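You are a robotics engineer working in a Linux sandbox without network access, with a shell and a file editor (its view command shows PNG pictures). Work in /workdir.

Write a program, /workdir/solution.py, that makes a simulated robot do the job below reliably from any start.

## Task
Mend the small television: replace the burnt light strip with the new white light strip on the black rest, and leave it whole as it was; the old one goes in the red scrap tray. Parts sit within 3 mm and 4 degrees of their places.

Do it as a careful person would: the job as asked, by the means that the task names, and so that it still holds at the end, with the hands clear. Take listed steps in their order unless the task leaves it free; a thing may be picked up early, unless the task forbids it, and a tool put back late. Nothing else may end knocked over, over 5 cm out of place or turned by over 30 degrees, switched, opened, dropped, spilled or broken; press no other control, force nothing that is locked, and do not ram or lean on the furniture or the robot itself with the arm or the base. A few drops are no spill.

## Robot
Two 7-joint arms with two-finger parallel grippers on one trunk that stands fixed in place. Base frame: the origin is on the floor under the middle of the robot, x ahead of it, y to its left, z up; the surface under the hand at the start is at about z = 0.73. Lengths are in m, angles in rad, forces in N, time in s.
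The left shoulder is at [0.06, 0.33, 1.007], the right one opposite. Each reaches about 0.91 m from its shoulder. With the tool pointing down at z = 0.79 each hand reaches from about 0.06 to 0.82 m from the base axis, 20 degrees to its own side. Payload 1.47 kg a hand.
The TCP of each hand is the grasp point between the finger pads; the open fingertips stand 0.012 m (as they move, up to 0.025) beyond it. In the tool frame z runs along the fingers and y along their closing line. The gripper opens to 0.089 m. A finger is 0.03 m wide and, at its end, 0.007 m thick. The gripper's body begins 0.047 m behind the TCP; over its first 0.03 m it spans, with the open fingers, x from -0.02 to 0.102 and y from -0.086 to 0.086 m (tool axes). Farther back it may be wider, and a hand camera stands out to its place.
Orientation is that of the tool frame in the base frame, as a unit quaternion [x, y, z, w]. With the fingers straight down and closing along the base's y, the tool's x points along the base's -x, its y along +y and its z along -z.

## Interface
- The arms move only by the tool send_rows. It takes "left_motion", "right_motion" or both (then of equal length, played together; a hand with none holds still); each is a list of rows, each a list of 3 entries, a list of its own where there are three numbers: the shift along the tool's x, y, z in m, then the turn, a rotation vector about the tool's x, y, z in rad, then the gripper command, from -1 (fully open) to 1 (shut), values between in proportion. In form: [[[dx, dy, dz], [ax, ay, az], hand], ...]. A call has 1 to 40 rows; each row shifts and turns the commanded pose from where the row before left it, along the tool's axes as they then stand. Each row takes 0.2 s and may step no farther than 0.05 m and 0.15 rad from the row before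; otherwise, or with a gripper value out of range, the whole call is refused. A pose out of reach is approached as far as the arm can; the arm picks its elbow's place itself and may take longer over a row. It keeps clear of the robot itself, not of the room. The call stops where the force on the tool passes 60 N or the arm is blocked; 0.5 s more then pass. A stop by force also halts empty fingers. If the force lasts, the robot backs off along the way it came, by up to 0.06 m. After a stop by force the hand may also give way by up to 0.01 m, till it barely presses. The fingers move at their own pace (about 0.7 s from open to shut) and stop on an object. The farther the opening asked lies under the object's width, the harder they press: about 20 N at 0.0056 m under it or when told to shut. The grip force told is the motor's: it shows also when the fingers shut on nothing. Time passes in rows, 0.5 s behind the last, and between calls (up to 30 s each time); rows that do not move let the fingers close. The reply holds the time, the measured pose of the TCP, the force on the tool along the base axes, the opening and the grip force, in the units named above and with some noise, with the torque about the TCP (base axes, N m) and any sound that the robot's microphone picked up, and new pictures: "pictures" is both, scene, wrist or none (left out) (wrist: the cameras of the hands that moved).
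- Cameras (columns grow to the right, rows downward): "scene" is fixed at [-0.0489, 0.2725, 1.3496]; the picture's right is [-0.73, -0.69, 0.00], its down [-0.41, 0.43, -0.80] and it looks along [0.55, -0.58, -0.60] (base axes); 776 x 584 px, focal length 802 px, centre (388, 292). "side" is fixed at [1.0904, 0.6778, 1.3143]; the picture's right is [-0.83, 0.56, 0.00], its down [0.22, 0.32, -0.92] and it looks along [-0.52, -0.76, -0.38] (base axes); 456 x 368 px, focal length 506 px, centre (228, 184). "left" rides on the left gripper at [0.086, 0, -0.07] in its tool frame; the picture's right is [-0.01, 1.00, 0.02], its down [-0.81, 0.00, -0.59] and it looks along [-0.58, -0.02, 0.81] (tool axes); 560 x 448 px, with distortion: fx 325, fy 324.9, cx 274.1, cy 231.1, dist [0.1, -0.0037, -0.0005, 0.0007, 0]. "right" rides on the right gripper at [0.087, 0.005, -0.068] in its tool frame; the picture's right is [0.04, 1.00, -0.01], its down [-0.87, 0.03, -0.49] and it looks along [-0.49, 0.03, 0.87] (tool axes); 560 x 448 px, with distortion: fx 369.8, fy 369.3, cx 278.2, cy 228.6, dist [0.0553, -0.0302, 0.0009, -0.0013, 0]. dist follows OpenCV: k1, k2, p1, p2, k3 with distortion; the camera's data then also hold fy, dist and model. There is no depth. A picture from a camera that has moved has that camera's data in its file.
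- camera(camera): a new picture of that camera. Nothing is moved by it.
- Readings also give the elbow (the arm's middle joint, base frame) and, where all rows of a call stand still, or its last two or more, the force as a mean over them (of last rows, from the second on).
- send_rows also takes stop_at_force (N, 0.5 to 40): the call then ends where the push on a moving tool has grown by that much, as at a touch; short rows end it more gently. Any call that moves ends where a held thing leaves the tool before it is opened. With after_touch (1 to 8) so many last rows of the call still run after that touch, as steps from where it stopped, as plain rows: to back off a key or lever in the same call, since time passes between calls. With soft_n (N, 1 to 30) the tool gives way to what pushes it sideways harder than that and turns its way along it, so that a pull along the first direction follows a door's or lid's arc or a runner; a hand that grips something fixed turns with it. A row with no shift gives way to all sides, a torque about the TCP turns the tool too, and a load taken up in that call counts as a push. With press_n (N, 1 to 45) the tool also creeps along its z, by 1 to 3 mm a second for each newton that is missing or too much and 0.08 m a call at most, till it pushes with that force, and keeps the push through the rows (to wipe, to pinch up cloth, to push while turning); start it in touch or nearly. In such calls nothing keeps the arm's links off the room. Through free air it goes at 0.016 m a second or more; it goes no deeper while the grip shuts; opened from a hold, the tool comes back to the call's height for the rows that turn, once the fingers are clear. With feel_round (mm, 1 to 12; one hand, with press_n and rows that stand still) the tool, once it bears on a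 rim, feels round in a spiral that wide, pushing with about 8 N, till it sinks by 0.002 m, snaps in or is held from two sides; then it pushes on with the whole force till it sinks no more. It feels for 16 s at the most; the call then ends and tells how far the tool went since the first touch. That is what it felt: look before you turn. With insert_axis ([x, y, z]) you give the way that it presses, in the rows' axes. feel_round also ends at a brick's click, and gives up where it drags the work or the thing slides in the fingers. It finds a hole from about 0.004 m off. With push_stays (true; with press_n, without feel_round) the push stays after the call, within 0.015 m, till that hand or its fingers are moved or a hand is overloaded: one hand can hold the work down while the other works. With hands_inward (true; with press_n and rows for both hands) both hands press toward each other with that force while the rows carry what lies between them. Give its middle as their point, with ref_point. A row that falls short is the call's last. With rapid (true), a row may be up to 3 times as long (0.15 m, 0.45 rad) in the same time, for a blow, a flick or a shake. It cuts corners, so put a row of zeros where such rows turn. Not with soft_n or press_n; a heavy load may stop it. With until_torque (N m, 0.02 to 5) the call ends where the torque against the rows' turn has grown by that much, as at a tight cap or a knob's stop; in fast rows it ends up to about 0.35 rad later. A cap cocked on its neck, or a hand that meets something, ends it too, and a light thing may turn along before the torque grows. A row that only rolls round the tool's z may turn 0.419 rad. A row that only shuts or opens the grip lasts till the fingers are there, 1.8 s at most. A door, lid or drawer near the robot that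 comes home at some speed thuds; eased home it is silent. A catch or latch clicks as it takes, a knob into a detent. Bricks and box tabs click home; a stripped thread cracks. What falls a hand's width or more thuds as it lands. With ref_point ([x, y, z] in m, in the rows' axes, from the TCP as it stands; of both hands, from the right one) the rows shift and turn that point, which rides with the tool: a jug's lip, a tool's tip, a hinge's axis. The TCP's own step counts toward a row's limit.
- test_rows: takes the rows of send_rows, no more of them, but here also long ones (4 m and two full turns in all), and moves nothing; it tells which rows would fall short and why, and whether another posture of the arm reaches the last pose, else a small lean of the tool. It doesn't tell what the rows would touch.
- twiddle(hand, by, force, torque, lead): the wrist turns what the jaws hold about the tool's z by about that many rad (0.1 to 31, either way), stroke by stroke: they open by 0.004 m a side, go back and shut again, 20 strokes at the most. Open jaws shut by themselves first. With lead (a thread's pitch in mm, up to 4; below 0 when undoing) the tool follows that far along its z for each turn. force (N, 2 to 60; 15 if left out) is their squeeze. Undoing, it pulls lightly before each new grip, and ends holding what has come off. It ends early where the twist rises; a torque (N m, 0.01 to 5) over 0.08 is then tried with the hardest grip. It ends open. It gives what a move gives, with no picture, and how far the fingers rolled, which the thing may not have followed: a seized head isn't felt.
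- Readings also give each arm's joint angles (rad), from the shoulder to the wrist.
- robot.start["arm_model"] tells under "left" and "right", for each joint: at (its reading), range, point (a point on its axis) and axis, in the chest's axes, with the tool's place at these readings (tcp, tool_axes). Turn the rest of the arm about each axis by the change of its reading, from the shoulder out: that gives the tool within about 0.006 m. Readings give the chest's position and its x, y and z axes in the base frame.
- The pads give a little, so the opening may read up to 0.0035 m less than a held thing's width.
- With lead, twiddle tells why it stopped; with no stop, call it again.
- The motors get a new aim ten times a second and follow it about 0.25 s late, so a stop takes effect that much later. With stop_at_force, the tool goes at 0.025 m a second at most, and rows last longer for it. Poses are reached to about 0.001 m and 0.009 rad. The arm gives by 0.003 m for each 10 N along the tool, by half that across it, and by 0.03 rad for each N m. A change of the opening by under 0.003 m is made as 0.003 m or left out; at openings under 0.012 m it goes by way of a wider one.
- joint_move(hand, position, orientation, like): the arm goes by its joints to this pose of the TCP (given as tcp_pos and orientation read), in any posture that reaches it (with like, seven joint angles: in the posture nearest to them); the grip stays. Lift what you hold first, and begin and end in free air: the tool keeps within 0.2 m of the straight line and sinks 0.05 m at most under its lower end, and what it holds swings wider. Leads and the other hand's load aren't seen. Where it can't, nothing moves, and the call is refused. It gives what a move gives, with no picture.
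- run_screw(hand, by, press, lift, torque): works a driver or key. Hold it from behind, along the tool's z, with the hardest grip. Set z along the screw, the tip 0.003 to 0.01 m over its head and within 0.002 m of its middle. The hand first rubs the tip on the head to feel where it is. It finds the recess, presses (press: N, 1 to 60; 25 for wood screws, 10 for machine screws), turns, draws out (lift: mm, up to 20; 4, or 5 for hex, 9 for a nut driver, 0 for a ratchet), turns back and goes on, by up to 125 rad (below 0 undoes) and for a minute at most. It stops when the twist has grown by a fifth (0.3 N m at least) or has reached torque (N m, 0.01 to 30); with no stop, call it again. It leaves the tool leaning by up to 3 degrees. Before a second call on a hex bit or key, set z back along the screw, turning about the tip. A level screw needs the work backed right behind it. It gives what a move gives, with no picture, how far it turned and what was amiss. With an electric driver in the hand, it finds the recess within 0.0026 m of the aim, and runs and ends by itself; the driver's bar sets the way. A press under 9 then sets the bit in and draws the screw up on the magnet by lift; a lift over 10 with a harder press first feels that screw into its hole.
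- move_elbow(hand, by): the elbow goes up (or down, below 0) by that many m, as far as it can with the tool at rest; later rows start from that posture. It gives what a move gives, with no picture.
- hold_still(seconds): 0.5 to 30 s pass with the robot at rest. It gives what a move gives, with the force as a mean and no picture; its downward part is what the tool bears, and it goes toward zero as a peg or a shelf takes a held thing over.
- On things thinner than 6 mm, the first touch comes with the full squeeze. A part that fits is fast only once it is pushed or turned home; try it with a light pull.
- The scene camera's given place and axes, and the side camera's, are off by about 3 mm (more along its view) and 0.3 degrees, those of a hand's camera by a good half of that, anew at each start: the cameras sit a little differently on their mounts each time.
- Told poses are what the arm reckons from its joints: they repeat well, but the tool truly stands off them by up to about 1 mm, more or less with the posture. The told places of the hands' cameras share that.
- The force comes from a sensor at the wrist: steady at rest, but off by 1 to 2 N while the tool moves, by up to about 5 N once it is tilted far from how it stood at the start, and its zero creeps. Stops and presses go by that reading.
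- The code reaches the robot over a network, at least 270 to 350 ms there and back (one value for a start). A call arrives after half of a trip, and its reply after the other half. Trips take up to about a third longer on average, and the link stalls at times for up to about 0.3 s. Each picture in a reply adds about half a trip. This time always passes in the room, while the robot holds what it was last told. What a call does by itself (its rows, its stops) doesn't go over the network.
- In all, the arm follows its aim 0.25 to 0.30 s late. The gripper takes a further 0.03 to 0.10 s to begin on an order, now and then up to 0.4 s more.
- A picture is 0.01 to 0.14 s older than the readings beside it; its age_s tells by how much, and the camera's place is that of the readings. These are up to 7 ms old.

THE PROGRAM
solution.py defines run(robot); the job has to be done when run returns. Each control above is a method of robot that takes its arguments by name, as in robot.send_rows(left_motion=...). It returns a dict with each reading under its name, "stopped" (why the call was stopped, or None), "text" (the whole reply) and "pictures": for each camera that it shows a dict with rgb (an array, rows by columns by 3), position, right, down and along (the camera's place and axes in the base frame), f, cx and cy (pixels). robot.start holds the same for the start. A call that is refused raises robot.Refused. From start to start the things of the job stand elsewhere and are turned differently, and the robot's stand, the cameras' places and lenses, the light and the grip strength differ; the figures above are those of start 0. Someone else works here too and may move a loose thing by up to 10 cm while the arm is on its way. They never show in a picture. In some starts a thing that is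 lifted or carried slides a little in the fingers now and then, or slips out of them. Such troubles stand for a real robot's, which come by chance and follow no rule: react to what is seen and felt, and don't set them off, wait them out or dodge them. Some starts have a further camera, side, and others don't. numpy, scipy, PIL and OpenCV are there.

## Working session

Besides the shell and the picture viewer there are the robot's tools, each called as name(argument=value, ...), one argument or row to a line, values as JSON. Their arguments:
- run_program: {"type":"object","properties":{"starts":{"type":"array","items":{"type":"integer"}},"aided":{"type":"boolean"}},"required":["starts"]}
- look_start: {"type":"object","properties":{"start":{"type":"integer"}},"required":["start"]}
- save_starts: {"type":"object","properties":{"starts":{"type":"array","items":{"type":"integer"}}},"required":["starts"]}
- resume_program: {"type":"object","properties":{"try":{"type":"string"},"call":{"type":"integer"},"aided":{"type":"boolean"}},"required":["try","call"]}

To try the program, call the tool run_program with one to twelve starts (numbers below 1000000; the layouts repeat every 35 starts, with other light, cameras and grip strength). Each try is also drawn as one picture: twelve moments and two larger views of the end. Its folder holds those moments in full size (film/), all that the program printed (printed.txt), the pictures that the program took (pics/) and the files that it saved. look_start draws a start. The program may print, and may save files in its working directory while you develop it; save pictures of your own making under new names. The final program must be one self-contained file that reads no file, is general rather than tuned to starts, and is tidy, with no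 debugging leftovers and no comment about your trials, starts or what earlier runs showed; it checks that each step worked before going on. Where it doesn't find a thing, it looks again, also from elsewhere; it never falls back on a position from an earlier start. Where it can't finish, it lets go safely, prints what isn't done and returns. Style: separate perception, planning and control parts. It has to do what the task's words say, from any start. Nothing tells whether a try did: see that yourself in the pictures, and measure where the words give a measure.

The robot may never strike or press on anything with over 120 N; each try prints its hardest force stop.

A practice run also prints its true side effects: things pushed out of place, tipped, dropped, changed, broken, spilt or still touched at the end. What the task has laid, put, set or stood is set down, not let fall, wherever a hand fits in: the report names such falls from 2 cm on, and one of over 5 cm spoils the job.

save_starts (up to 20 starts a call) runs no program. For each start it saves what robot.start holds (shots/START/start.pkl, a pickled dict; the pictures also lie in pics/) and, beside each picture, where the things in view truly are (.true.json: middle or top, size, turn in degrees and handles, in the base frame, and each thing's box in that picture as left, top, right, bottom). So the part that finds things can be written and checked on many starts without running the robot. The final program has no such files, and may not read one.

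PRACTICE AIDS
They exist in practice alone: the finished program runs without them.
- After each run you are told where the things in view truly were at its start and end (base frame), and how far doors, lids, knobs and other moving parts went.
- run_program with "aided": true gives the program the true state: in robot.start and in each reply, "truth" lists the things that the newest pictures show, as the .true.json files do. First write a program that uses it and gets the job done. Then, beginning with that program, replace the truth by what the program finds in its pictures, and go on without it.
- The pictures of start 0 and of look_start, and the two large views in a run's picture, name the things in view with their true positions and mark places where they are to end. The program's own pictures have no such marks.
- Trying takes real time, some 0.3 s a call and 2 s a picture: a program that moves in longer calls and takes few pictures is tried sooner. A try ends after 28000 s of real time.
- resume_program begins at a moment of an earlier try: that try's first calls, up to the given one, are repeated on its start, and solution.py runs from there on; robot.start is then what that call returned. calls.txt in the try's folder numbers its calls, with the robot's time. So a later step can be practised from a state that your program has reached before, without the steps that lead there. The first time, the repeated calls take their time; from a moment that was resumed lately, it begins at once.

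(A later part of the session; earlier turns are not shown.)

```bash
cd /workdir && cat src/40_planning.py
```

```text
# =============================================================================
# Planning
# =============================================================================

YAWS = np.radians(np.arange(0, 360, 22.5))
TRAVEL_HEIGHT = 0.12     # of an empty hand above the table
HOVER = 0.06             # of a hand above its grip, for a last look
WRIST = -0.247 * Z       # in the tool frame
ARM_GAP = 0.015          # between the balls that cover the two arms
NOTHING = np.zeros((0, 4))
STATION_RINGS = (0.22, 0.22), (0.3, 0.34), (0.38, 0.18), (0.48, 0.36), (0.55, 0.2)    # reach and height


def cheapest(options, further_cost):
    """Of (cost, option) pairs, the option with the least cost plus further cost; None if all are infinite."""
    best, least = None, np.inf
    for cost, option in sorted(options, key=lambda pair: pair[0]):
        if cost >= least:
            break
        total = cost + further_cost(option)
        if total < least:
            best, least = option, total
    return best


def gap_between(balls, others):
    return (cdist(balls[:, :3], others[:, :3]) - balls[:, 3:] - others[:, 3]).min(initial=np.inf)


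def rim_of(points):
    """Points along the four sides of the level rectangle that encloses these points at their top."""
    corners = np.insert(cv2.boxPoints(cv2.minAreaRect(np.float32(points[:, :2]))), 2, points[:, 2].max(), axis=1)
    return np.linspace(corners, np.roll(corners, 1, 0), 6, axis=1).reshape(-1, 3)


def hidden_share(eye, rim, balls):
    """How much of a rim the balls hide from an eye: of its long or of its short sides, whichever is more."""
    rays, middles = rim - eye, balls[:, :3] - eye
    along = middles @ unit(rays).T
    hits = (np.sum(middles ** 2, 1)[:, None] - along ** 2 < balls[:, 3:] ** 2) & (along > 0) & (balls[:, 2:3] > rim[0, 2] + 0.01)
    return hits.any(0).reshape(2, 2, -1).mean((0, 2)).max()


def overlap(corners, others):
    """Whether two convex bodies overlap as seen from above."""
    outlines = (cv2.convexHull(np.float32(1000 * points[:, :2])) for points in (corners, others))
    return cv2.intersectConvexConvex(*outlines)[0] > 0


class Arm:
    """One arm's kinematics. Postures are kept inside the joints' ranges, with the elbow up."""
    RANGE = np.array([(-2.3, 2.3), (-1.5, 1.9), (-1, 1), (0.55, 3.1), (-1.9, 1.9), (-0.45, 2.55), (-2.75, 2.75)])
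    USED_JOINTS = [0, 1, 3, 4, 5, 6]

    def __init__(self, start, hand):
        model = start["arm_model"][hand]
        chest = pose_of(np.transpose(start["chest axes"]), start["chest position"])
        self.told_joints = np.array(model["at"])
        self.points, self.axes = apply(chest, model["point"]), unit(np.array(model["axis"]) @ chest[:3, :3].T)
        self.told_tool = chest @ pose_of(Rotation.from_matrix(np.transpose(model["tool_axes"])).as_matrix(), model["tcp"])
        self.shoulder, self.side = self.points[0], SIDE[hand]

    def chain(self, joints):
        """The tool's pose, and a point and the direction of each joint's axis."""
        moved, points, axes = np.eye(4), [], []
        for point, axis, angle in zip(self.points, self.axes, joints - self.told_joints):
            points.append(apply(moved, point))
            axes.append(moved[:3, :3] @ axis)
            rotation = cv2.Rodrigues(axis * angle)[0]
            moved = moved @ pose_of(rotation, point - rotation @ point)
        return moved @ self.told_tool, np.array(points), np.array(axes)

    def leeway(self, joints):
        return min(np.min(joints - self.RANGE[:, 0]), np.min(self.RANGE[:, 1] - joints))

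    def posture(self, tool):
        """Joint angles that reach this pose, or None."""
        wrist = apply(tool, WRIST) - self.shoulder
        if np.linalg.norm(wrist) > 0.72:
            return None
        bearing, sign = np.arctan2(wrist[1], wrist[0]), np.sign(self.axes[0, 2])
        roll = (bearing - yaw_of(tool)) % (2 * np.pi) - np.pi
        joints = np.array([sign * bearing, 0.4, 0, 1.8, 0, 1.0, sign * roll])
        for _ in range(18):
            reached, points, axes = self.chain(joints)
            error = np.append(tool[:3, 3] - reached[:3, 3], 0.3 * rotation_vector(tool @ inverse(reached)))
            if np.linalg.norm(error) < 2e-4:
                joints = (joints + np.pi) % (2 * np.pi) - np.pi
                return joints if self.leeway(joints) > 0 else None
            jacobian = np.hstack([np.cross(axes, reached[:3, 3] - points), 0.3 * axes])[self.USED_JOINTS]
            step = np.linalg.solve(jacobian @ jacobian.T + 1e-5 * np.eye(6), jacobian @ error)
            joints[self.USED_JOINTS] += step * min(1, 0.5 / np.abs(step).max())
        return None

    def skeleton(self, joints):
        """Points along the middle of the links, which bulge outward at the elbow and before the wrist."""
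        tool, points, axes = self.chain(joints)
        wrist, (elbow_out, back, wrist_out) = points[5], self.side * axes[3:6]
        return np.array([points[0], points[2], points[3] + 0.07 * elbow_out, wrist + 0.3 * back, wrist + 0.17 * back,
                         wrist + 0.03 * back + 0.07 * wrist_out, wrist - 0.025 * wrist_out,
                         apply(tool, WRIST), apply(tool, -0.17 * Z)])

    def balls(self, joints, opening):
        """Rows of x, y, z and radius that cover the hand and the links."""
        skeleton = self.skeleton(joints)
        links = np.vstack([np.linspace(start, end, 2 + int(np.linalg.norm(end - start) / 0.05))
                           for start, end in zip(skeleton, skeleton[1:])])
        hand = apply(self.chain(joints)[0], hand_points(round(opening, 3), 0.03))
        return np.vstack([np.insert(hand, 3, 0.012, axis=1), np.insert(links, 3, 0.06, axis=1)])


def open_width(part):
    """How far the fingers open to go round a part."""
    return round(part.grip_width + (0.022 if isinstance(part, Panel) else 0.014), 3)


def pinch(part, spot, yaw, lean, rise):
    """Fingers round a spot of a part, down to its height. Leaning ones take it nearer to their lower corner,
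    where their end has risen by `rise`."""
    inset = np.clip(rise / max(abs(np.sin(lean)), 1e-9), 0.005, FINGER_HALF_WIDTH)
    contact = shift(np.sign(lean) * (inset - FINGER_HALF_WIDTH), 0, tip_length(part.grip_width))
    return shift(*spot) @ raised(downward(yaw, lean), inset * abs(np.sin(lean))) @ inverse(contact)


def grips(part):
    """Ways to hold a part, as (cost, the tool's pose in the part's frame)."""
    if isinstance(part, Panel):    # by the middle of a long side of its frame
        for side, yaw, lean, y in itertools.product((-1, 1), (-np.pi / 2, np.pi / 2), (0, -0.12, 0.12), (0, -0.02, 0.02)):
            spot = side * (part.half[0] - part.rim / 2), y, 0.0015 - part.depth
            yield 0.3 * (side > 0) + 4 * abs(lean) + 30 * abs(y), pinch(part, spot, yaw, lean, 1)
        return
    gap, rise = (0.0012, 0.0012) if isinstance(part, Strip) else (0.0035, 0.002)    # a strip by its middle lens
    for yaw, lean in itertools.product(YAWS, np.radians([0, 8, -8, 16, -16, 24, -24, 32, 40])):
        yield abs(lean) + 0.3 * abs(np.cos(yaw)), pinch(part, gap * Z, yaw, lean, rise)


def pries(screen, case):
    """Ways to pry the screen off, as (cost, grip, prop, the propped wall's normal) in the screen's frame.

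    One hand grips the frame in a near corner. The other, shut and slanting, presses its fingertips against
    the case's wall just below, so that their friction holds the case down.
    """
    fingertips = box_corners((-FINGER_HALF_WIDTH, FINGER_HALF_WIDTH), (-0.007, 0.007), (tip_length(0.0),))
    for corner, axis, lean, roll, swing, slant in itertools.product(
            (-X - Y, -X + Y), (X, Y), (0, -0.12, -0.24), (-1, 1), np.linspace(-0.75, 0.75, 7), (0.87, 0.75)):
        outward = corner * axis
        yaw = np.arctan2(outward[1], outward[0])
        spot = corner * np.append(screen.half - screen.rim / 2, 0) - outward * (screen.rim / 2 + FINGER_HALF_WIDTH + 0.003)
        grip = pinch(screen, spot + (0.0015 - screen.depth) * Z, yaw, lean, 1)
        slanted = turn(Z, yaw + swing) @ turn(Y, slant) @ downward(roll * np.pi / 2)
        tips = apply(slanted, fingertips)
        foremost = tips[tips @ outward < np.min(tips @ outward) + 1e-4].mean(0)
        contact = corner * np.append(case.half, 0) - 0.014 * (corner - outward) + (screen.bottom - 0.006) * Z
        cost = 0.05 * abs(outward[0]) - lean + 0.25 * abs(swing) - 0.5 * slant
        yield cost, grip, shift(*contact - foremost) @ slanted, outward


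def approach_to(prop, outward):
    """Where the propping hand waits, and from where it feels for the wall."""
    return shift(*0.1 * outward + 0.08 * Z) @ prop, shift(*0.008 * outward) @ prop


@dataclass
class Route:
    """Straight up to `leave`, by the joints through the (pose, posture) stations, and straight on to the target."""
    leave: np.ndarray
    stations: list
    swept: np.ndarray


class Planner:
    """Chooses poses and paths. `state` tells the hands' joints, poses and openings and is only read."""

    def __init__(self, start, state):
        self.state, self.bench = state, None
        self.arms = {hand: Arm(start, hand) for hand in HANDS}
        self.cameras = {hand: View(start["pictures"][hand]) for hand in HANDS}
        self.known_open = np.vstack([self.body(hand)[:, :2] for hand in HANDS])
        self.bounds = self.wall = self.stations = None

    def use(self, bench):
        """The hands keep over the mat and where the robot has been; the links keep off the wall at the mat's end."""
        self.bench = bench
        i, j = np.nonzero(bench.bare_mat)
        mat = np.vstack([np.column_stack([bench.grid.xs[i], bench.grid.ys[j]]), bench.case.corners(margin=0.03)[:, :2]])
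        hull = ConvexHull(np.vstack([self.known_open, mat]))
        self.known_open, self.bounds = hull.points[hull.vertices], hull.equations
        yaw = np.radians((cv2.minAreaRect(np.float32(1000 * mat))[2] + 45) % 90 - 45)
        to_wall = np.array([np.sin(yaw), -np.cos(yaw)])
        self.wall = to_wall, max(np.max(mat @ to_wall) + 0.035, self.arms["right"].shoulder[:2] @ to_wall + 0.071)
        self.stations = {hand: list(self.spread_stations(hand, yaw)) for hand in HANDS}

    def spread_stations(self, hand, ahead):
        """(pose, posture) pairs well above the table, from the outside inward, to wait at or to pass through."""
        for bearing, (reach, height), roll in itertools.product(
                ahead + np.radians(np.arange(75, -46, -15)) * SIDE[hand], STATION_RINGS, (1, 2, 3)):
            tool = (level((*self.arms[hand].shoulder[:2], self.bench.table + height), bearing)
                    @ shift(reach) @ downward(roll * np.pi / 2))
            posture = self.posture(hand, tool) if tool[0, 3] > 0.2 and self.has_room(tool, FULL_OPENING, 0.02) else None
            if posture is not None:
                yield tool, posture

    def out_of_bounds(self, points):
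        return np.max(points[:, :2] @ self.bounds[:, :2].T + self.bounds[:, 2])

    def wall_gap(self, hand, joints):
        to_wall, limit = self.wall
        return limit - np.max(self.arms[hand].skeleton(joints)[:, :2] @ to_wall)

    def posture(self, hand, tool):
        """Joint angles that reach this pose with room to spare, or None."""
        joints = self.arms[hand].posture(tool)
        fine = joints is not None and self.arms[hand].leeway(joints) > 0.12 and self.wall_gap(hand, joints) > 0
        return joints if fine else None

    def body(self, hand):
        return self.arms[hand].balls(self.state.joints(hand), self.state.opening(hand))

    def bodies_at(self, hand, tools, opening):
        arm = self.arms[hand]
        postures = [arm.posture(tool) for tool in tools]
        return np.vstack([arm.balls(self.state.joints(hand) if joints is None else joints, opening) for joints in postures])

    def effort(self, hand, *tools):
        """A small cost for going to these poses in turn; infinite if one is out of reach."""
        joints, cost = self.state.joints(hand), 0.0
        for index, tool in enumerate(tools):
            posture = self.posture(hand, tool)
            if posture is None or (index and abs(posture[6] - joints[6]) > 2.5):
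                return np.inf
            joints, cost = posture, cost + 0.015 * np.abs(posture - joints).sum()
        return cost

    def station_gaps(self, hand, room):
        """(gap, pose, posture) of each station, with the gap that an arm waiting there leaves to a room."""
        for tool, posture in self.stations[hand]:
            yield gap_between(self.arms[hand].balls(posture, self.state.opening(hand)), room), tool, posture

    def crowding(self, hand, room):
        """A cost if the other arm has to leave this room; infinite if it has nowhere to go."""
        if gap_between(room, self.body(OTHER[hand])) > 2 * ARM_GAP:
            return 0.0
        return next((cost for least, cost in ((0.11, 0.05), (0.05, 0.3))
                     if any(gap > least for gap, _, _ in self.station_gaps(OTHER[hand], room))), np.inf)

    def has_room(self, tool, opening, margin, ignoring=()):
        """Whether a hand stays off the table, the parts, the walls and the leaflet that leans behind the set."""
        points = apply(tool, hand_points(round(opening, 3), 0.006 if margin < 0.005 else 0.015))
        case, heights = self.bench.case, points[:, 2] - self.bench.table
        behind = apply(inverse(case.pose), points)[:, 0] - case.half[0]
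        if heights.min() < margin or np.any(behind > 0.7 * heights) or self.out_of_bounds(points) > 0.08:
            return False
        for part in self.bench.placed_parts():
            if part not in ignoring:
                local = apply(inverse(part.pose), points[heights < 0.12 + margin])
                blocks = (grown(block, margin).T for block in part.blocks())
                if any(np.all((local > low) & (local < high), 1).any() for low, high in blocks):
                    return False
        return True

    def swing_room(self, hand, postures, opening, obstacle):
        """Balls that cover an arm as it swings through these postures; None if it would meet something.
        An arm that is already near the wall or the obstacle only mustn't get nearer."""
        arm = self.arms[hand]
        swept = [arm.balls(postures[0], opening)]
        least_wall_gap = min(-0.008, self.wall_gap(hand, postures[0]) - 0.002)
        least_gap = min(ARM_GAP, gap_between(swept[0], obstacle) - 0.003)
        for first, last in zip(postures, postures[1:]):
            for joints in np.linspace(first, last, 3 + int(np.abs(last - first).max() / 0.2))[:0:-1]:
                swept.append(arm.balls(joints, opening))
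                if (gap_between(swept[-1], obstacle) < least_gap or self.wall_gap(hand, joints) < least_wall_gap
                        or not self.has_room(arm.chain(joints)[0], opening, 0.02)):
                    return None
        return np.vstack(swept[1:])

    def route(self, hand, target, opening, obstacle=NOTHING, detours=True):
        """An empty hand's way to a pose: straight, else in one swing above the parts, else in two. None if blocked."""
        start, opening = self.state.tool(hand), round(opening, 3)
        arrived = self.bodies_at(hand, [target], opening)
        if gap_between(arrived, obstacle) < ARM_GAP:
            return None
        if self.effort(hand, target) < 0.04:
            line = steps_between(start, target, 9)
            swept = self.bodies_at(hand, line[1::2], opening)
            if (self.effort(hand, *line[1::2]) < np.inf and all(self.has_room(tool, opening, 0.005) for tool in line)
                    and gap_between(swept, obstacle) > ARM_GAP):
                return Route(start, [], swept)
        leave, arm = self.aloft(start, opening), self.arms[hand]
        first, last = arm.posture(leave), arm.posture(self.aloft(target, opening))
        if last is None:
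            return None
        if first is None or difference(start, leave)[0] < 0.005:
            first = self.state.joints(hand)
        for vias in itertools.chain([[]], self.detours(hand, first, last) if detours else []):
            swept = self.swing_room(hand, [first, *vias, last], opening, obstacle)
            if swept is not None:
                stations = [(arm.chain(joints)[0], joints) for joints in (*vias, last)]
                return Route(leave, stations, np.vstack([swept, arrived]))
        return None

    def aloft(self, tool, opening):
        lowest = apply(tool, hand_points(round(opening, 3), 0.03))[:, 2].min()
        return raised(tool, max(0, self.bench.table + TRAVEL_HEIGHT - lowest))

    def detours(self, hand, first, last):
        """Lists of postures to pass through, the shortest first: a station, or the arm drawn aside, up or in."""
        options = [[posture] for _, posture in self.stations[hand]]
        for aside, (shoulder, elbow) in itertools.product((0, -0.3, 0.3, -0.6, 0.6), ((0, 0), (-0.3, 0), (-0.45, 0.45), (0, -0.3))):
            drawn = np.array([aside, shoulder, 0, elbow, 0, -shoulder - elbow, 0])
            options += [[first + drawn], [last + drawn], [first + drawn, last + drawn]]
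        yield from sorted((vias for vias in options if min(map(self.arms[hand].leeway, vias)) > 0),
                          key=lambda vias: np.linalg.norm(np.diff([first, *vias, last], axis=0), axis=1).sum())

    def waiting_pose(self, hand, swept):
        """Where a hand can best wait while the other arm sweeps this room; None if it can't do better than it stands."""
        opening, other, now = self.state.opening(hand), self.body(OTHER[hand]), gap_between(self.body(hand), swept)
        options = [(0.015 * np.abs(posture - self.state.joints(hand)).sum() - min(gap, 0.1) - 20 * min(gap, 2 * ARM_GAP), tool)
                   for gap, tool, posture in self.station_gaps(hand, swept) if gap > now + 0.005]
        for detours in (False, True):
            for _, tool in sorted(options, key=lambda option: option[0])[:8 if detours else None]:
                if self.route(hand, tool, opening, other, detours):
                    return tool
        return None

    def resting_pose(self, hand):
        """A station high above the table and straight ahead of the hand's shoulder."""
        ahead, joints = self.arms[hand].shoulder + (0.3, 0, 0.1), self.state.joints(hand)
        return min(self.stations[hand], key=lambda station: np.linalg.norm(station[0][:3, 3] - ahead)
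                   + 0.015 * np.abs(station[1] - joints).sum())[0]

    def viewpoint(self, hands, points, obstacle=NOTHING, unlike=()):
        """A hand, and its pose, whose camera has a clear view of the points from nearby and from other sides than `unlike`."""
        middle, rim, options = points.mean(0), rim_of(points), []
        for hand in hands:
            mount, fingers = self.state.mounts[hand], finger_balls(self.state.opening(hand))
            in_the_way = np.vstack([obstacle, self.body(OTHER[hand])])
            for yaw, lean, upward in itertools.product(YAWS, (0, 0.35, -0.25, -0.5, 0.7, 1.0), (0.12, 0.3)):
                turned = downward(yaw, lean) @ mount
                sight = turned[:3, :3] @ unit(np.array([0, -upward, 1]))
                repeat = sum(max(0, sight @ unit(middle - eye) - 0.8) for eye in unlike)
                cameras = ((away, pose_of(turned[:3, :3], middle - away * sight)) for away in np.arange(0.17, 0.65, 0.025))
                framing = (pair for pair in cameras if self.cameras[hand].frames(points, pair[1]))
                for away, camera in itertools.islice(framing, 0, 12, 2):
                    tool = camera @ inverse(mount)
                    balls = np.vstack([in_the_way, np.column_stack([apply(tool, fingers[:, :3]), fingers[:, 3]])])
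                    hidden = hidden_share(camera[:3, 3], rim, balls)
                    options.append((away + 0.4 * (1 + sight[2]) + 2 * repeat + 1.5 * hidden ** 2, (hand, tool)))

        def further_cost(option):
            hand, tool = option
            effort, opening = self.effort(hand, tool), self.state.opening(hand)
            if effort == np.inf or not self.has_room(tool, opening, 0.025) or self.posture(hand, self.aloft(tool, opening)) is None:
                return np.inf
            body, across = self.bodies_at(hand, [tool], opening), max(0, -SIDE[hand] * apply(tool, WRIST)[1])
            return effort + 0.5 * across + 2 * self.crowding(hand, body) if gap_between(body, obstacle) > 2 * ARM_GAP else np.inf
        return cheapest(options, further_cost)

    def sidestep(self, hand, points):
        """A pose, turned as the hand is now but well away, from which its camera still takes in the points."""
        def further_cost(tool):
            fine = self.cameras[hand].frames(points, tool @ self.state.mounts[hand]) and self.has_room(tool, FULL_OPENING, 0.04)
            if not fine:
                return np.inf
            return self.effort(hand, tool) + 0.2 * self.crowding(hand, self.bodies_at(hand, [tool], FULL_OPENING))
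        directions = unit(box_corners(*[(-1, 0, 1)] * 3))
        return cheapest([(-length, shift(*length * direction) @ self.state.tool(hand))
                         for length in (0.18, 0.14, 0.1) for direction in directions if direction.any()], further_cost)

    def grip_effort(self, hand, part, grip, places):
        """The cost of holding a part by this grip where it is and at the other places."""
        poses, opening = (part.pose, *places), open_width(part)
        effort = self.effort(hand, *(tool for pose in poses for tool in (self.aloft(pose @ grip, opening), pose @ grip)))
        if effort == np.inf or not all(self.has_room(pose @ grip, opening, 0.001, [part]) for pose in poses):
            return np.inf
        return effort + self.crowding(hand, np.vstack([self.carry_room(hand, part, grip, [pose]) for pose in poses]))

    def grip(self, part, *places, hands=HANDS):
        """The hand and the grip with which to bring a part to these places, or None."""
        options = [(cost, (hand, grip)) for cost, grip in grips(part) for hand in hands]
        return cheapest(options, lambda option: self.grip_effort(option[0], part, option[1], places))

    def fingertip_on(self, part, spot):
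        """A hand, and its pose in the part's frame, that puts its shut fingertips on a spot; or None."""
        options = [(abs(lean), (hand, shift(*spot) @ downward(yaw, lean) @ shift(z=-tip_length(0.0))))
                   for hand, yaw, lean in itertools.product(HANDS, YAWS, (0, 0.2, -0.2, 0.4))]

        def further_cost(option):
            hand, tool = option[0], part.pose @ option[1]
            effort = self.effort(hand, self.aloft(tool, 0.0), tool)
            fine = effort < np.inf and self.has_room(tool, 0.0, 0.005, [part])
            return effort + self.crowding(hand, self.bodies_at(hand, [tool], 0.0)) if fine else np.inf
        return cheapest(options, further_cost)

    def pry(self):
        """The pulling hand, its grip, the other hand's prop and the propped wall's normal; or None."""
        screen = self.bench.screen

        def further_cost(option):
            hand, grip, prop, outward = option
            waiting, near = (screen.pose @ pose for pose in approach_to(prop, outward))
            effort = self.effort(OTHER[hand], self.aloft(waiting, 0.0), waiting, near)
            if effort == np.inf or not all(self.has_room(tool, 0.0, 0.001) for tool in (waiting, raised(near, -0.008))):
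                return np.inf
            puller = self.bodies_at(hand, [screen.pose @ grip], open_width(screen))
            gaps = [gap_between(puller, self.bodies_at(OTHER[hand], [tool], 0.0)) for tool in (waiting, near)]
            fine = gaps[0] > 2 * ARM_GAP and gaps[1] > -0.015    # the hands' balls are generous
            return effort + self.grip_effort(hand, screen, grip, []) if fine else np.inf
        return cheapest([(cost, (hand, *way)) for cost, *way in pries(screen, self.bench.case) for hand in HANDS], further_cost)

    def parking_places(self, part):
        """(cost, pose) of the bare places where a panel fits. Other things stand close round the mat, so its edge is shunned."""
        bench, places = self.bench, []
        free = bench.bare.copy()
        for other in bench.placed_parts():
            if other is not part:
                cells = np.column_stack(bench.grid.cells(other.corners(margin=0.005))[::-1])
                cv2.fillConvexPoly(free, cv2.convexHull(cells.astype(np.int32)), 0)
        room, room_on_mat = (bench.grid.inset(area) for area in (free, bench.bare_mat))
        footprint = box_surface((*part.box()[:2], (0, 0)), 0.012)[::2]
        for x, y, yaw in itertools.product(np.arange(-0.2, 0.11, 0.025), np.arange(-0.45, 0.46, 0.01), np.linspace(-1.56, 1.56, 13)):
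            pose = bench.on_table(part, bench.case.pose @ level((x, y, 0), yaw))
            cells = bench.grid.cells(apply(pose, footprint))
            if room[cells].min() > 0.008:
                merit = 4 * min(room[cells].min(), 0.04) + 15 * min(room_on_mat[cells].min(), 0.03) + bench.bare_mat[cells].mean()
                places.append((np.hypot(x, y) + 0.1 * abs(yaw) - merit, pose))
        return places

    def parking(self, part):
        """The hand, the grip and the place with which to lay a panel aside, or None. The diffuser may go onto the screen."""
        bench, places = self.bench, self.parking_places(part)
        if part is bench.diffuser:
            places.append((-2.0, raised(bench.on_table(bench.screen, bench.screen.pose), -part.bottom)))
        holds = [(cost, hand, grip) for hand, (cost, grip) in itertools.product(HANDS, grips(part))
                 if self.grip_effort(hand, part, grip, []) < np.inf]
        options = [(cost + place_cost, (hand, grip, place)) for place_cost, place in places for cost, hand, grip in holds]
        return cheapest(options, lambda option: 0.3 * self.grip_effort(option[0], part, option[1], option[2:]))

    def carry_path(self, part, goal):
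        """A held part's poses on a way that skims what lies below and ends just above the goal."""
        case, (length, angle) = self.bench.case, difference(part.pose, goal)
        poses = steps_between(part.pose, goal, int(max(length / 0.025, angle / 0.1)) + 1)
        back = case.pose[:3, 0]    # no corner may swing out toward the leaflet
        reaches = np.array([np.max(part.corners(pose) @ back) for pose in poses])
        excess = np.maximum(reaches - np.linspace(reaches[0], reaches[-1], len(poses)), 0)
        poses = [shift(*-amount * back) @ pose for pose, amount in zip(poses, excess)]
        others = [other.corners() for other in self.bench.placed_parts() if other is not part]
        tops = np.array([max([self.bench.table + 0.012] + [corners[:, 2].max() for corners in others
                                                           if overlap(part.corners(pose, 0.03), corners)])
                         for pose in poses])
        tops = np.minimum(np.maximum.accumulate(tops), np.maximum.accumulate(tops[::-1])[::-1])
        if isinstance(part, Post) and case.covers(part.corners()):    # it only has to clear the pins and the lenses
            tops[:] = case.pose[2, 3] - case.depth + 0.005
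        clearance = 0.025 if isinstance(part, Panel) else 0.01    # a panel may sag in the grip
        return [raised(pose, top + clearance - part.corners(pose)[:, 2].min()) for pose, top in zip(poses, tops)]

    def carry_room(self, hand, part, grip, path):
        """Balls that cover the arm and its load along a path."""
        stations = path[::3] + path[-1:]
        load = np.vstack([apply(pose, box_surface(part.box(), 0.04)) for pose in stations])
        arm = self.bodies_at(hand, [pose @ grip for pose in stations + [raised(path[-1], HOVER)]], open_width(part))
        return np.vstack([arm, np.insert(load, 3, 0.02, axis=1)])
```

```bash
cd /workdir && cat src/50_control.py src/60_skills.py
```

```text
# =============================================================================
# Control
# =============================================================================

class Hands:
    """Moves, grips and pictures. Rows count from the commanded pose, so that pose is kept track of as `aims`.

    Each move returns whether it was stopped.
    """
    MOST_ROWS = 40

    def __init__(self, robot):
        self.robot, self.readings = robot, dict(robot.start)
        self.aims = {hand: self.tool(hand) for hand in HANDS}
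        self.asked_openings = dict.fromkeys(HANDS, FULL_OPENING)
        self.zero_forces, self.sounds = {hand: np.zeros(3) for hand in HANDS}, ""
        pictures = robot.start["pictures"]
        self.mounts = {hand: inverse(self.tool(hand)) @ View(pictures[hand]).camera for hand in HANDS}
        self.mount_errors = {hand: measure_mount_error([pictures[hand]], [self.tool(hand)])[0] for hand in HANDS}

    def tool(self, hand):
        rotation = Rotation.from_quat(self.readings[f"{hand}_orientation"]).as_matrix()
        return pose_of(rotation, self.readings[f"{hand}_tcp_pos"])

    def joints(self, hand):
        return np.array(self.readings[f"{hand}_joint angles"])

    def opening(self, hand):
        return float(np.clip(self.readings[f"{hand}_gripper_width"], 0, FULL_OPENING))

    def force(self, hand):
        """The force on a hand, counted from the last `tare`."""
        return self.readings.get(f"{hand}_mean force", self.readings[f"{hand}_ft_force"]) - self.zero_forces[hand]

    def load(self, hand):
        return -self.force(hand)[2]

    def tare(self, hand):
        self.zero_forces[hand] += self.force(hand)

    def heard(self):
        """The sounds since this was last asked."""
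        sounds, self.sounds = self.sounds, ""
        return sounds

    def look(self, camera):
        reply = self.robot.camera(camera=camera)
        self.sounds += str(reply.get("heard", ""))
        picture = reply["pictures"][camera]
        if camera not in HANDS:
            return View(picture)
        tool = View(picture).camera @ inverse(self.mounts[camera])
        return View(picture, tool, self.opening(camera), self.mount_errors[camera])

    def move(self, hand, *poses, step=0.035, **options):
        """Go through the poses in straight lines, `step` m a row at the most."""
        path = [self.aims[hand]]
        for pose in poses:
            length, angle = difference(path[-1], pose)
            path += steps_between(path[-1], pose, int(max(length / step, angle / 0.12)) + 1)[1:]
        stopped = self._send({hand: path}, **options) or difference(path[-1], self.tool(hand))[0] > 0.005
        # The joints' play scatters the readings round the aim, so a free hand's aim follows them only by half.
        self.aims[hand] = between(path[-1], self.tool(hand), 1.0 if stopped else 0.5)
        return stopped

    def touch(self, hand, pose, force=4.0, step=0.0015):
        """Creep toward a pose until something resists with this force."""
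        start = self.aims[hand]
        stopped = self.move(hand, pose, step=step, stop_at_force=force)
        if stopped:
            way, gone = pose[:3, 3] - start[:3, 3], self.tool(hand)[:3, 3] - start[:3, 3]
            self.aims[hand] = between(start, pose, gone @ way / (way @ way))
        return stopped

    def strain(self, ways, rows=2):
        """Lead the aims of hands that are held back by what they touch through poses, and let the forces settle."""
        paths = {hand: [self.aims[hand]] for hand in ways}
        for hand, poses in ways.items():
            for pose in poses:
                paths[hand] += steps_between(paths[hand][-1], pose, rows)[1:]
        stopped = self._send({hand: path + path[-1:] * 3 for hand, path in paths.items()})
        self.aims.update({hand: self.tool(hand) if stopped else path[-1] for hand, path in paths.items()})
        return stopped

    def swing(self, hand, pose, posture):
        """Go to a pose by the joints, or else in a straight line."""
        try:
            reply = self.robot.joint_move(hand=hand, position=pose[:3, 3].tolist(), like=posture.tolist(),
                                          orientation=Rotation.from_matrix(pose[:3, :3]).as_quat().tolist())
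        except self.robot.Refused:
            return self.move(hand, pose)
        stopped = self._note(reply)
        self.aims[hand] = self.tool(hand) if stopped else pose
        return stopped

    def set_opening(self, hand, opening):
        if abs(opening - self.asked_openings[hand]) > 0.002:
            self.asked_openings[hand] = opening
            self._send({hand: [self.aims[hand]] * 3})

    def _rows(self, hand, path):
        command = float(np.clip(1 - 2 * self.asked_openings[hand] / FULL_OPENING, -1, 1))
        changes = (inverse(before) @ after for before, after in zip(path, path[1:]))
        return [[change[:3, 3].round(7).tolist(), rotation_vector(change).round(7).tolist(), command] for change in changes]

    def _send(self, paths, **options):
        for first in range(0, max(map(len, paths.values())) - 1, self.MOST_ROWS):
            motions = {f"{hand}_motion": self._rows(hand, path[first:first + self.MOST_ROWS + 1])
                       for hand, path in paths.items()}
            if self._note(self.robot.send_rows(**motions, **options)):
                return True
        return False

    def _note(self, reply):
        self.readings = {key: value for key, value in self.readings.items() if "mean force" not in key}
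        self.readings.update(reply)
        self.sounds += str(reply.get("heard", ""))
        return bool(reply["stopped"])

# =============================================================================
# Skills: each joins perception, planning and control, and raises Trouble if it didn't work
# =============================================================================

TWISTS = (0.12, -0.12) * 4 + (0,)    # they break a post's friction on its pin
FEELING_OFFSETS = 0.002 * np.array([(0, 0), (1, 0), (-1, 0), (0, 1), (0, -1), (1, 1), (-1, -1), (1, -1), (-1, 1)])


@dataclass
class Hold:
    hand: str
    part: Part
    grip: np.ndarray    # the tool's pose in the part's frame


def required(result, complaint):
    if result is None:
        raise Trouble(complaint)
    return result


def lies_at(part, place):
    distance, angle = difference(part.pose, place)
    return distance < 0.005 and angle < 0.03


class Worker:
    def __init__(self, robot):
        self.hands = Hands(robot)
        self.planner = Planner(robot.start, self.hands)
        self.bench = self.hold = None
        self.vain_eyes = []    # places from where a look has told nothing

    def use(self, bench, views):
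        self.bench = bench
        bench.map_mat(views)
        self.planner.use(bench)

    def idle_hands(self):
        return [hand for hand in HANDS if not (self.hold and self.hold.hand == hand)]

    # --- Going places ---

    def go(self, hand, *poses, step=0.035):
        if self.hands.move(hand, *poses, step=step):
            raise Trouble(f"the {hand} hand was stopped on its way")

    def travel(self, hand, target, opening=None, has_priority=True):
        """Bring an empty hand to a pose, over the parts and past the other arm."""
        opening = self.hands.asked_openings[hand] if opening is None else opening
        route = self.planner.route(hand, target, opening, self.planner.body(OTHER[hand]))
        if route is None and has_priority and not self.hold:
            wished = required(self.planner.route(hand, target, opening), f"the {hand} hand has no way to its place")
            self.draw_back(OTHER[hand], wished.swept)
            route = self.planner.route(hand, target, opening, self.planner.body(OTHER[hand]))
        required(route, f"the {hand} hand has no free way")
        if difference(self.hands.aims[hand], route.leave)[0] > 0.005:
            self.go(hand, route.leave)
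        self.hands.set_opening(hand, opening)
        if any(self.hands.swing(hand, *station) for station in route.stations):
            raise Trouble(f"the {hand} hand was stopped on its way")
        if max(difference(self.hands.aims[hand], target)) > 0.004:
            self.go(hand, target)

    def draw_back(self, hand, room):
        """Have an idle hand leave a room as best it can; whether it is clear of it."""
        if gap_between(room, self.planner.body(hand)) < ARM_GAP:
            pose = self.planner.waiting_pose(hand, room)
            if pose is not None:
                self.travel(hand, pose, has_priority=False)
        return gap_between(room, self.planner.body(hand)) >= ARM_GAP

    def make_way(self, hand, swept):
        """Have an idle hand leave the room that the other arm is about to sweep."""
        if not self.draw_back(hand, swept):
            raise Trouble(f"the {hand} hand can't make way")

    # --- Looking ---

    def look(self, camera):
        view = self.hands.look(camera)
        for hand in HANDS:
            if hand != camera:
                view.hide_balls(self.planner.body(hand))
        return view

    def choose_view(self, points, hands=None, keep_out=NOTHING, unlike=()):
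        """An idle hand, and a pose from which it can see these points."""
        if self.hold:
            keep_out = np.vstack([self.planner.body(self.hold.hand), keep_out])
        choice = self.planner.viewpoint(hands or self.idle_hands(), points, keep_out, [*unlike, *self.vain_eyes])
        return required(choice, "no camera can get a view")

    def look_from(self, hand, tool):
        self.travel(hand, tool)
        return self.look(hand)

    def view_of(self, points, **wishes):
        return self.look_from(*self.choose_view(points, **wishes))

    def freedom(self, part):
        if isinstance(part, (Post, Tray)):
            return LEVEL_AT_HEIGHT + ANY_SIZE * isinstance(part, Tray)
        return LEVEL if part in self.bench.in_set and not isinstance(part, Panel) else ANY_POSE

    def track(self, part, view, partly=False, radius=0.03):
        """Update a part's pose if the view shows it at or near the place where it is thought to be."""
        sighting = best_sighting(part, [view], [part.pose], self.freedom(part), 0.006, 0.7, partly)
        pose = sighting.pose if sighting else self.scan(part, [view], part.pose, radius)
        if pose is not None:
            self.bench.note(part, pose)
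        return pose is not None

    def scan(self, part, views, near, radius, least_share=0.6):
        """Search pictures for a part within a radius; its pose, or None."""
        guesses = self.bench.guesses(part, views, near, radius)
        sighting = best_sighting(part, views, guesses, self.freedom(part), 0.008, least_share)
        return sighting and facing(sighting.pose, near)

    def locate(self, part):
        """Find a part anew: round its last place from two sides, then all over the mat."""
        last = self.bench.on_table(part, self.bench.case.pose) if part.pose is None else part.pose
        round_set = [self.bench.on_table(part, self.bench.case.pose @ shift(x, y))
                     for x, y in ((-0.17, 0), (-0.15, -0.25), (-0.15, 0.25), (0.03, -0.28), (0.03, 0.3))]
        eyes = []
        for place in [last, last] + round_set:
            with contextlib.suppress(Trouble):
                view = self.view_of(part.corners(place, margin=0.07), unlike=eyes[-1:])
                eyes.append(view.eye)
                pose = self.scan(part, [view], pose_of(last[:3, :3], (*place[:2, 3], last[2, 3])), 0.2, least_share=0.45)
                if pose is not None:
                    pose = self.scan(part, [self.view_of(part.corners(pose, margin=0.02))], pose, 0.06)
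                if pose is not None:
                    return self.bench.note(part, pose)
        raise Trouble(f"the {part.name} is nowhere to be seen")

    def inspect(self, part):
        """Have an idle hand see exactly where a part is."""
        if not self.track(part, self.view_of(part.corners(margin=0.015))):
            self.locate(part)

    # --- Taking parts ---

    def hover(self, part, choose, opening):
        """Bring a hand to just above a part and take a last look. `choose` gives the hand, its pose on the part
        and whatever else; it is asked again whenever the part turns out to lie elsewhere."""
        for _ in range(4):
            choice = required(choose(), f"no hand can get at the {part.name}")
            (hand, grip), planned = choice[:2], part.pose
            self.make_way(OTHER[hand], self.planner.bodies_at(hand, [planned @ grip, raised(planned @ grip, HOVER)], opening))
            self.travel(hand, raised(planned @ grip, HOVER), opening)
            self.hands.tare(hand)
            view, case = self.look(hand), self.bench.case
            if not isinstance(part, Panel) and case.covers(planned[:3, 3]) and not self.track(case, view):
                self.locate(case)
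            elif not self.track(part, view, partly=True):
                self.locate(part)
            elif np.all(difference(planned, part.pose) < np.array([0.01, 0.1])):
                self.make_way(OTHER[hand], self.planner.bodies_at(hand, [part.pose @ grip], opening))
                return choice
        raise Trouble(f"the {part.name} doesn't show where it was seen before")

    def pick(self, part, choose):
        choice = self.hover(part, choose, open_width(part))
        hand, grip = choice[:2]
        target = part.pose @ grip
        self.go(hand, raised(target, 0.018))
        feeling = 0.006 if isinstance(part, Panel) else 0.0    # a panel's low frame needs the fingers right on its sheet
        if self.hands.touch(hand, raised(target, -feeling), force=2.5) or self.hands.load(hand) < -1.5:
            if self.hands.tool(hand)[2, 3] > target[2, 3] + 0.004:
                raise Trouble(f"something keeps the fingers from the {part.name}")
            self.go(hand, raised(target, self.hands.tool(hand)[2, 3] - target[2, 3] + 0.0015))
        self.hands.set_opening(hand, 0.0)
        self.hold = Hold(hand, part, grip if feeling else raised(grip, self.hands.tool(hand)[2, 3] - target[2, 3]))
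        self.hands.heard()
        self.check_hold()
        return choice

    def check_hold(self):
        hand, part, grip = vars(self.hold).values()
        part.pose = self.hands.aims[hand] @ inverse(grip)
        if not -0.004 < self.hands.opening(hand) - part.grip_width < 0.005:
            part.pose = self.bench.fallen(part)
            self.release()
            raise Trouble(f"the {part.name} isn't between the fingers")

    def twist_off(self):
        """Draw the held post gently off its pin with quick twists to and fro. It is free once it has risen
        and pulls no more; else it is eased back and False is returned."""
        hand, post, grip = vars(self.hold).values()
        seated, start = post.pose, self.hands.aims[hand]
        for height in np.minimum(np.arange(0.005, 0.02, 0.001), 0.011):
            self.hands.strain({hand: [raised(seated, height) @ turn(Z, angle) @ grip for angle in TWISTS]})
            if self.hands.tool(hand)[2, 3] > start[2, 3] + 0.0045 and self.hands.load(hand) < 1.2:
                self.check_hold()
                self.bench.take_from_set(post)
                return True
        self.hands.strain({hand: [start]}, rows=6)
        return False

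    def lift_off(self):
        """Raise the held screen off the case, its far side a little ahead and giving way sideways, so that it doesn't wedge.
        If it pulls with much more than its weight, it is eased back and False is returned."""
        hand, screen, grip = vars(self.hold).values()
        start = self.hands.aims[hand]
        held_side = np.sign(grip[0, 3]) * screen.pose[:3, 0]
        aim = turn_about(screen.pose[:3, 3] + screen.half[0] * held_side, np.cross(Z, held_side), 0.025) @ start
        for stage in range(8):
            aim = shift(*0.0005 * self.hands.force(hand)[:2], 0.003) @ aim
            self.hands.strain({hand: [aim]})
            if stage >= 3 and self.hands.load(hand) > 5.0:
                self.hands.strain({hand: [start]}, rows=6)
                return False
        self.check_hold()
        return True

    def pry(self, prop, outward):
        """Draw the held corner of the screen up against the other hand's prop; whether the catch let go."""
        hand, screen, _ = vars(self.hold).values()
        helper, start = OTHER[hand], self.hands.aims[hand]
        waiting, near = (screen.pose @ pose for pose in approach_to(prop, outward))
        outward, corner = screen.pose[:3, :3] @ outward, screen.pose[:3, :2] @ np.sign(prop[:2, 3])
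        self.travel(helper, waiting, 0.0)
        try:
            self.go(helper, near, step=0.02)
            self.hands.touch(helper, shift(*-0.014 * outward) @ near, force=2.5, step=0.001)
            propped, up, down = self.hands.aims[helper], 0.006, 0.0
            for stage in range(20):
                squeeze = (0.0015 + 0.001 * stage) * outward
                peeled = turn(np.cross(corner, Z), 0.025 + 0.0015 * stage) @ start
                self.hands.strain({hand: [pose_of(peeled[:3, :3], start[:3, 3] + squeeze + up * Z)],
                                   helper: [shift(*-squeeze - down * Z) @ propped]}, rows=2 if stage else 4)
                rise, slid = self.hands.tool(hand)[2, 3] - start[2, 3], propped[2, 3] - self.hands.tool(helper)[2, 3]
                if "pop" in self.hands.heard():
                    return True
                if rise > 0.004 and self.hands.load(hand) < 3.0:
                    return self.hands.opening(hand) > screen.grip_width / 2
                # The corner is kept a little off the table, and the prop at the verge of sliding.
                up += 0.001 + 0.7 * (0.0045 - rise)
                down += 0.0008 + 0.5 * (0.0004 * stage - slid)
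            return False
        finally:
            risen = raised(start, max(0.002, self.hands.tool(hand)[2, 3] - start[2, 3]))
            self.hands.strain({hand: [risen], helper: [near]}, rows=5)
            self.hands.move(helper, waiting, step=0.02)

    # --- Moving and placing parts ---

    def move_held(self, *poses, step=0.025):
        """Move the held part through these poses."""
        hand, part, grip = vars(self.hold).values()
        self.make_way(OTHER[hand], self.planner.carry_room(hand, part, grip, list(poses)))
        self.bench.take_from_set(part)
        stopped = self.hands.move(hand, *(pose @ grip for pose in poses), step=step)
        self.check_hold()
        if stopped:
            raise Trouble(f"the {part.name} was stopped on its way")

    def carry(self, goal):
        """Bring the held part to just above a place."""
        part = self.hold.part
        self.move_held(raised(part.pose, 0.004), raised(part.pose, 0.01), *self.planner.carry_path(part, goal))

    def see(self, part, view):
        """Take a part's pose from a view; with a strip also that of the case, which shows round it."""
        if isinstance(part, Strip) and not self.track(self.bench.case, view, partly=True):
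            raise Trouble("the case isn't where it was")
        if not self.track(part, view):
            self.vain_eyes.append(view.eye)
            raise Trouble(f"the {part.name} doesn't show where it should be")

    def see_held(self, view):
        """Take from a view how the part sits in the fingers."""
        hand, part, _ = vars(self.hold).values()
        self.see(part, view)
        self.hold.grip = inverse(part.pose) @ self.hands.tool(hand)

    def lower(self, goal):
        """Lower the held part until it bears, and tell how far above the goal that is."""
        hand, part, grip = vars(self.hold).values()
        self.hands.touch(hand, raised(goal @ grip, -0.006))
        self.check_hold()
        return part.pose[2, 3] - goal[2, 3]

    def set_down(self, place):
        """Lay the held part down in a place and see that it lies there; returns the hand, which is then above it."""
        hand, part, _ = vars(self.hold).values()
        if not part.covers(place[:3, 3]) or tilt_of(part.pose) > 0.03:
            self.carry(place)
        self.move_held(raised(place, max(0.012, part.pose[2, 3] - place[2, 3])), step=0.012)
        if self.lower(place) > 0.008:
            raise Trouble(f"something lies where the {part.name} is to go")
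        part.pose = place
        self.release()
        if not self.track(part, self.look(hand), partly=True):
            self.inspect(part)
        if difference(part.pose, place)[0] > 0.02:
            raise Trouble(f"the {part.name} doesn't lie where it was put")
        return hand

    def insert(self, seat, entry, slack, camera=None):
        """Lower the held part into a seat, given in the case's frame. It enters at the height `entry`, and is in once
        it bears lower than `slack`. A camera lines it up first; if it lands on top, it is tried a little aside."""
        case, part = self.bench.case, self.hold.part
        for offset in FEELING_OFFSETS:
            aim = seat @ shift(*offset)
            for gap in (0.007, 0.004) if camera else ():
                self.move_held(raised(case.pose @ aim, entry + gap), step=0.008)
                self.see_held(self.look(camera))
            self.move_held(raised(case.pose @ aim, entry + 0.003), step=0.005)
            short = self.lower(case.pose @ aim)
            if short < slack:
                return
            self.move_held(raised(part.pose, max(entry - short, 0) + 0.004), step=0.004)
        raise Trouble(f"the {part.name} doesn't go into its seat")

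    def leave_in_seat(self, seat, camera):
        """Let go of an inserted part, and see that it lies in its seat."""
        case, part = self.bench.case, self.hold.part
        self.release()
        self.see(part, self.look(camera))
        if not lies_at(part, case.pose @ seat):
            raise Trouble(f"the {part.name} doesn't lie in its seat")
        self.bench.put_in_set(part, seat)

    @contextlib.contextmanager
    def or_put_back(self):
        """If what is done with the held part fails, it goes back to where it lay."""
        origin = self.hold.part.pose
        try:
            yield
        except Trouble:
            if self.hold and (not isinstance(self.hold.part, Post) or self.twist_off()):
                self.set_down(origin)
            raise

    def press(self, hand, spot, most_force, twists=(0,)):
        """Press down on a spot harder and harder, twisting about it and giving way sideways, and ease off again;
        whether a catch was heard to take."""
        start, clicked = self.hands.aims[hand], "snap" in self.hands.heard()
        for _ in range(round(14 + most_force / 3)):
            force = self.hands.force(hand)
            if clicked or self.hands.tool(hand)[2, 3] < start[2, 3] - 0.007:
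                break
            deeper = shift(*0.0003 * force[:2], -0.002 * (force[2] < most_force)) @ self.hands.aims[hand]
            self.hands.strain({hand: [turn_about(spot, Z, angle) @ deeper for angle in twists]})
            clicked = "snap" in self.hands.heard()
        self.hands.strain({hand: [raised(start, self.hands.tool(hand)[2, 3] - start[2, 3])]}, rows=3)
        return clicked

    def release(self):
        hand, part, _ = vars(self.hold).values()
        self.hold = None
        self.hands.set_opening(hand, open_width(part))
        self.go(hand, raised(self.hands.aims[hand], 0.02), raised(self.hands.aims[hand], HOVER))

    def let_go(self):
        """Set down whatever is held, right where it is."""
        if self.hold:
            with contextlib.suppress(Trouble):
                part = self.hold.part
                self.lower(raised(part.pose, self.bench.table - part.corners()[:, 2].min()))
                self.release()

    def stand_back(self):
        """Let go, and take both hands well away from the parts and from each other."""
        self.let_go()
        for hand in self.idle_hands() if self.bench else ():
            with contextlib.suppress(Trouble):
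                self.travel(hand, self.planner.resting_pose(hand))
```

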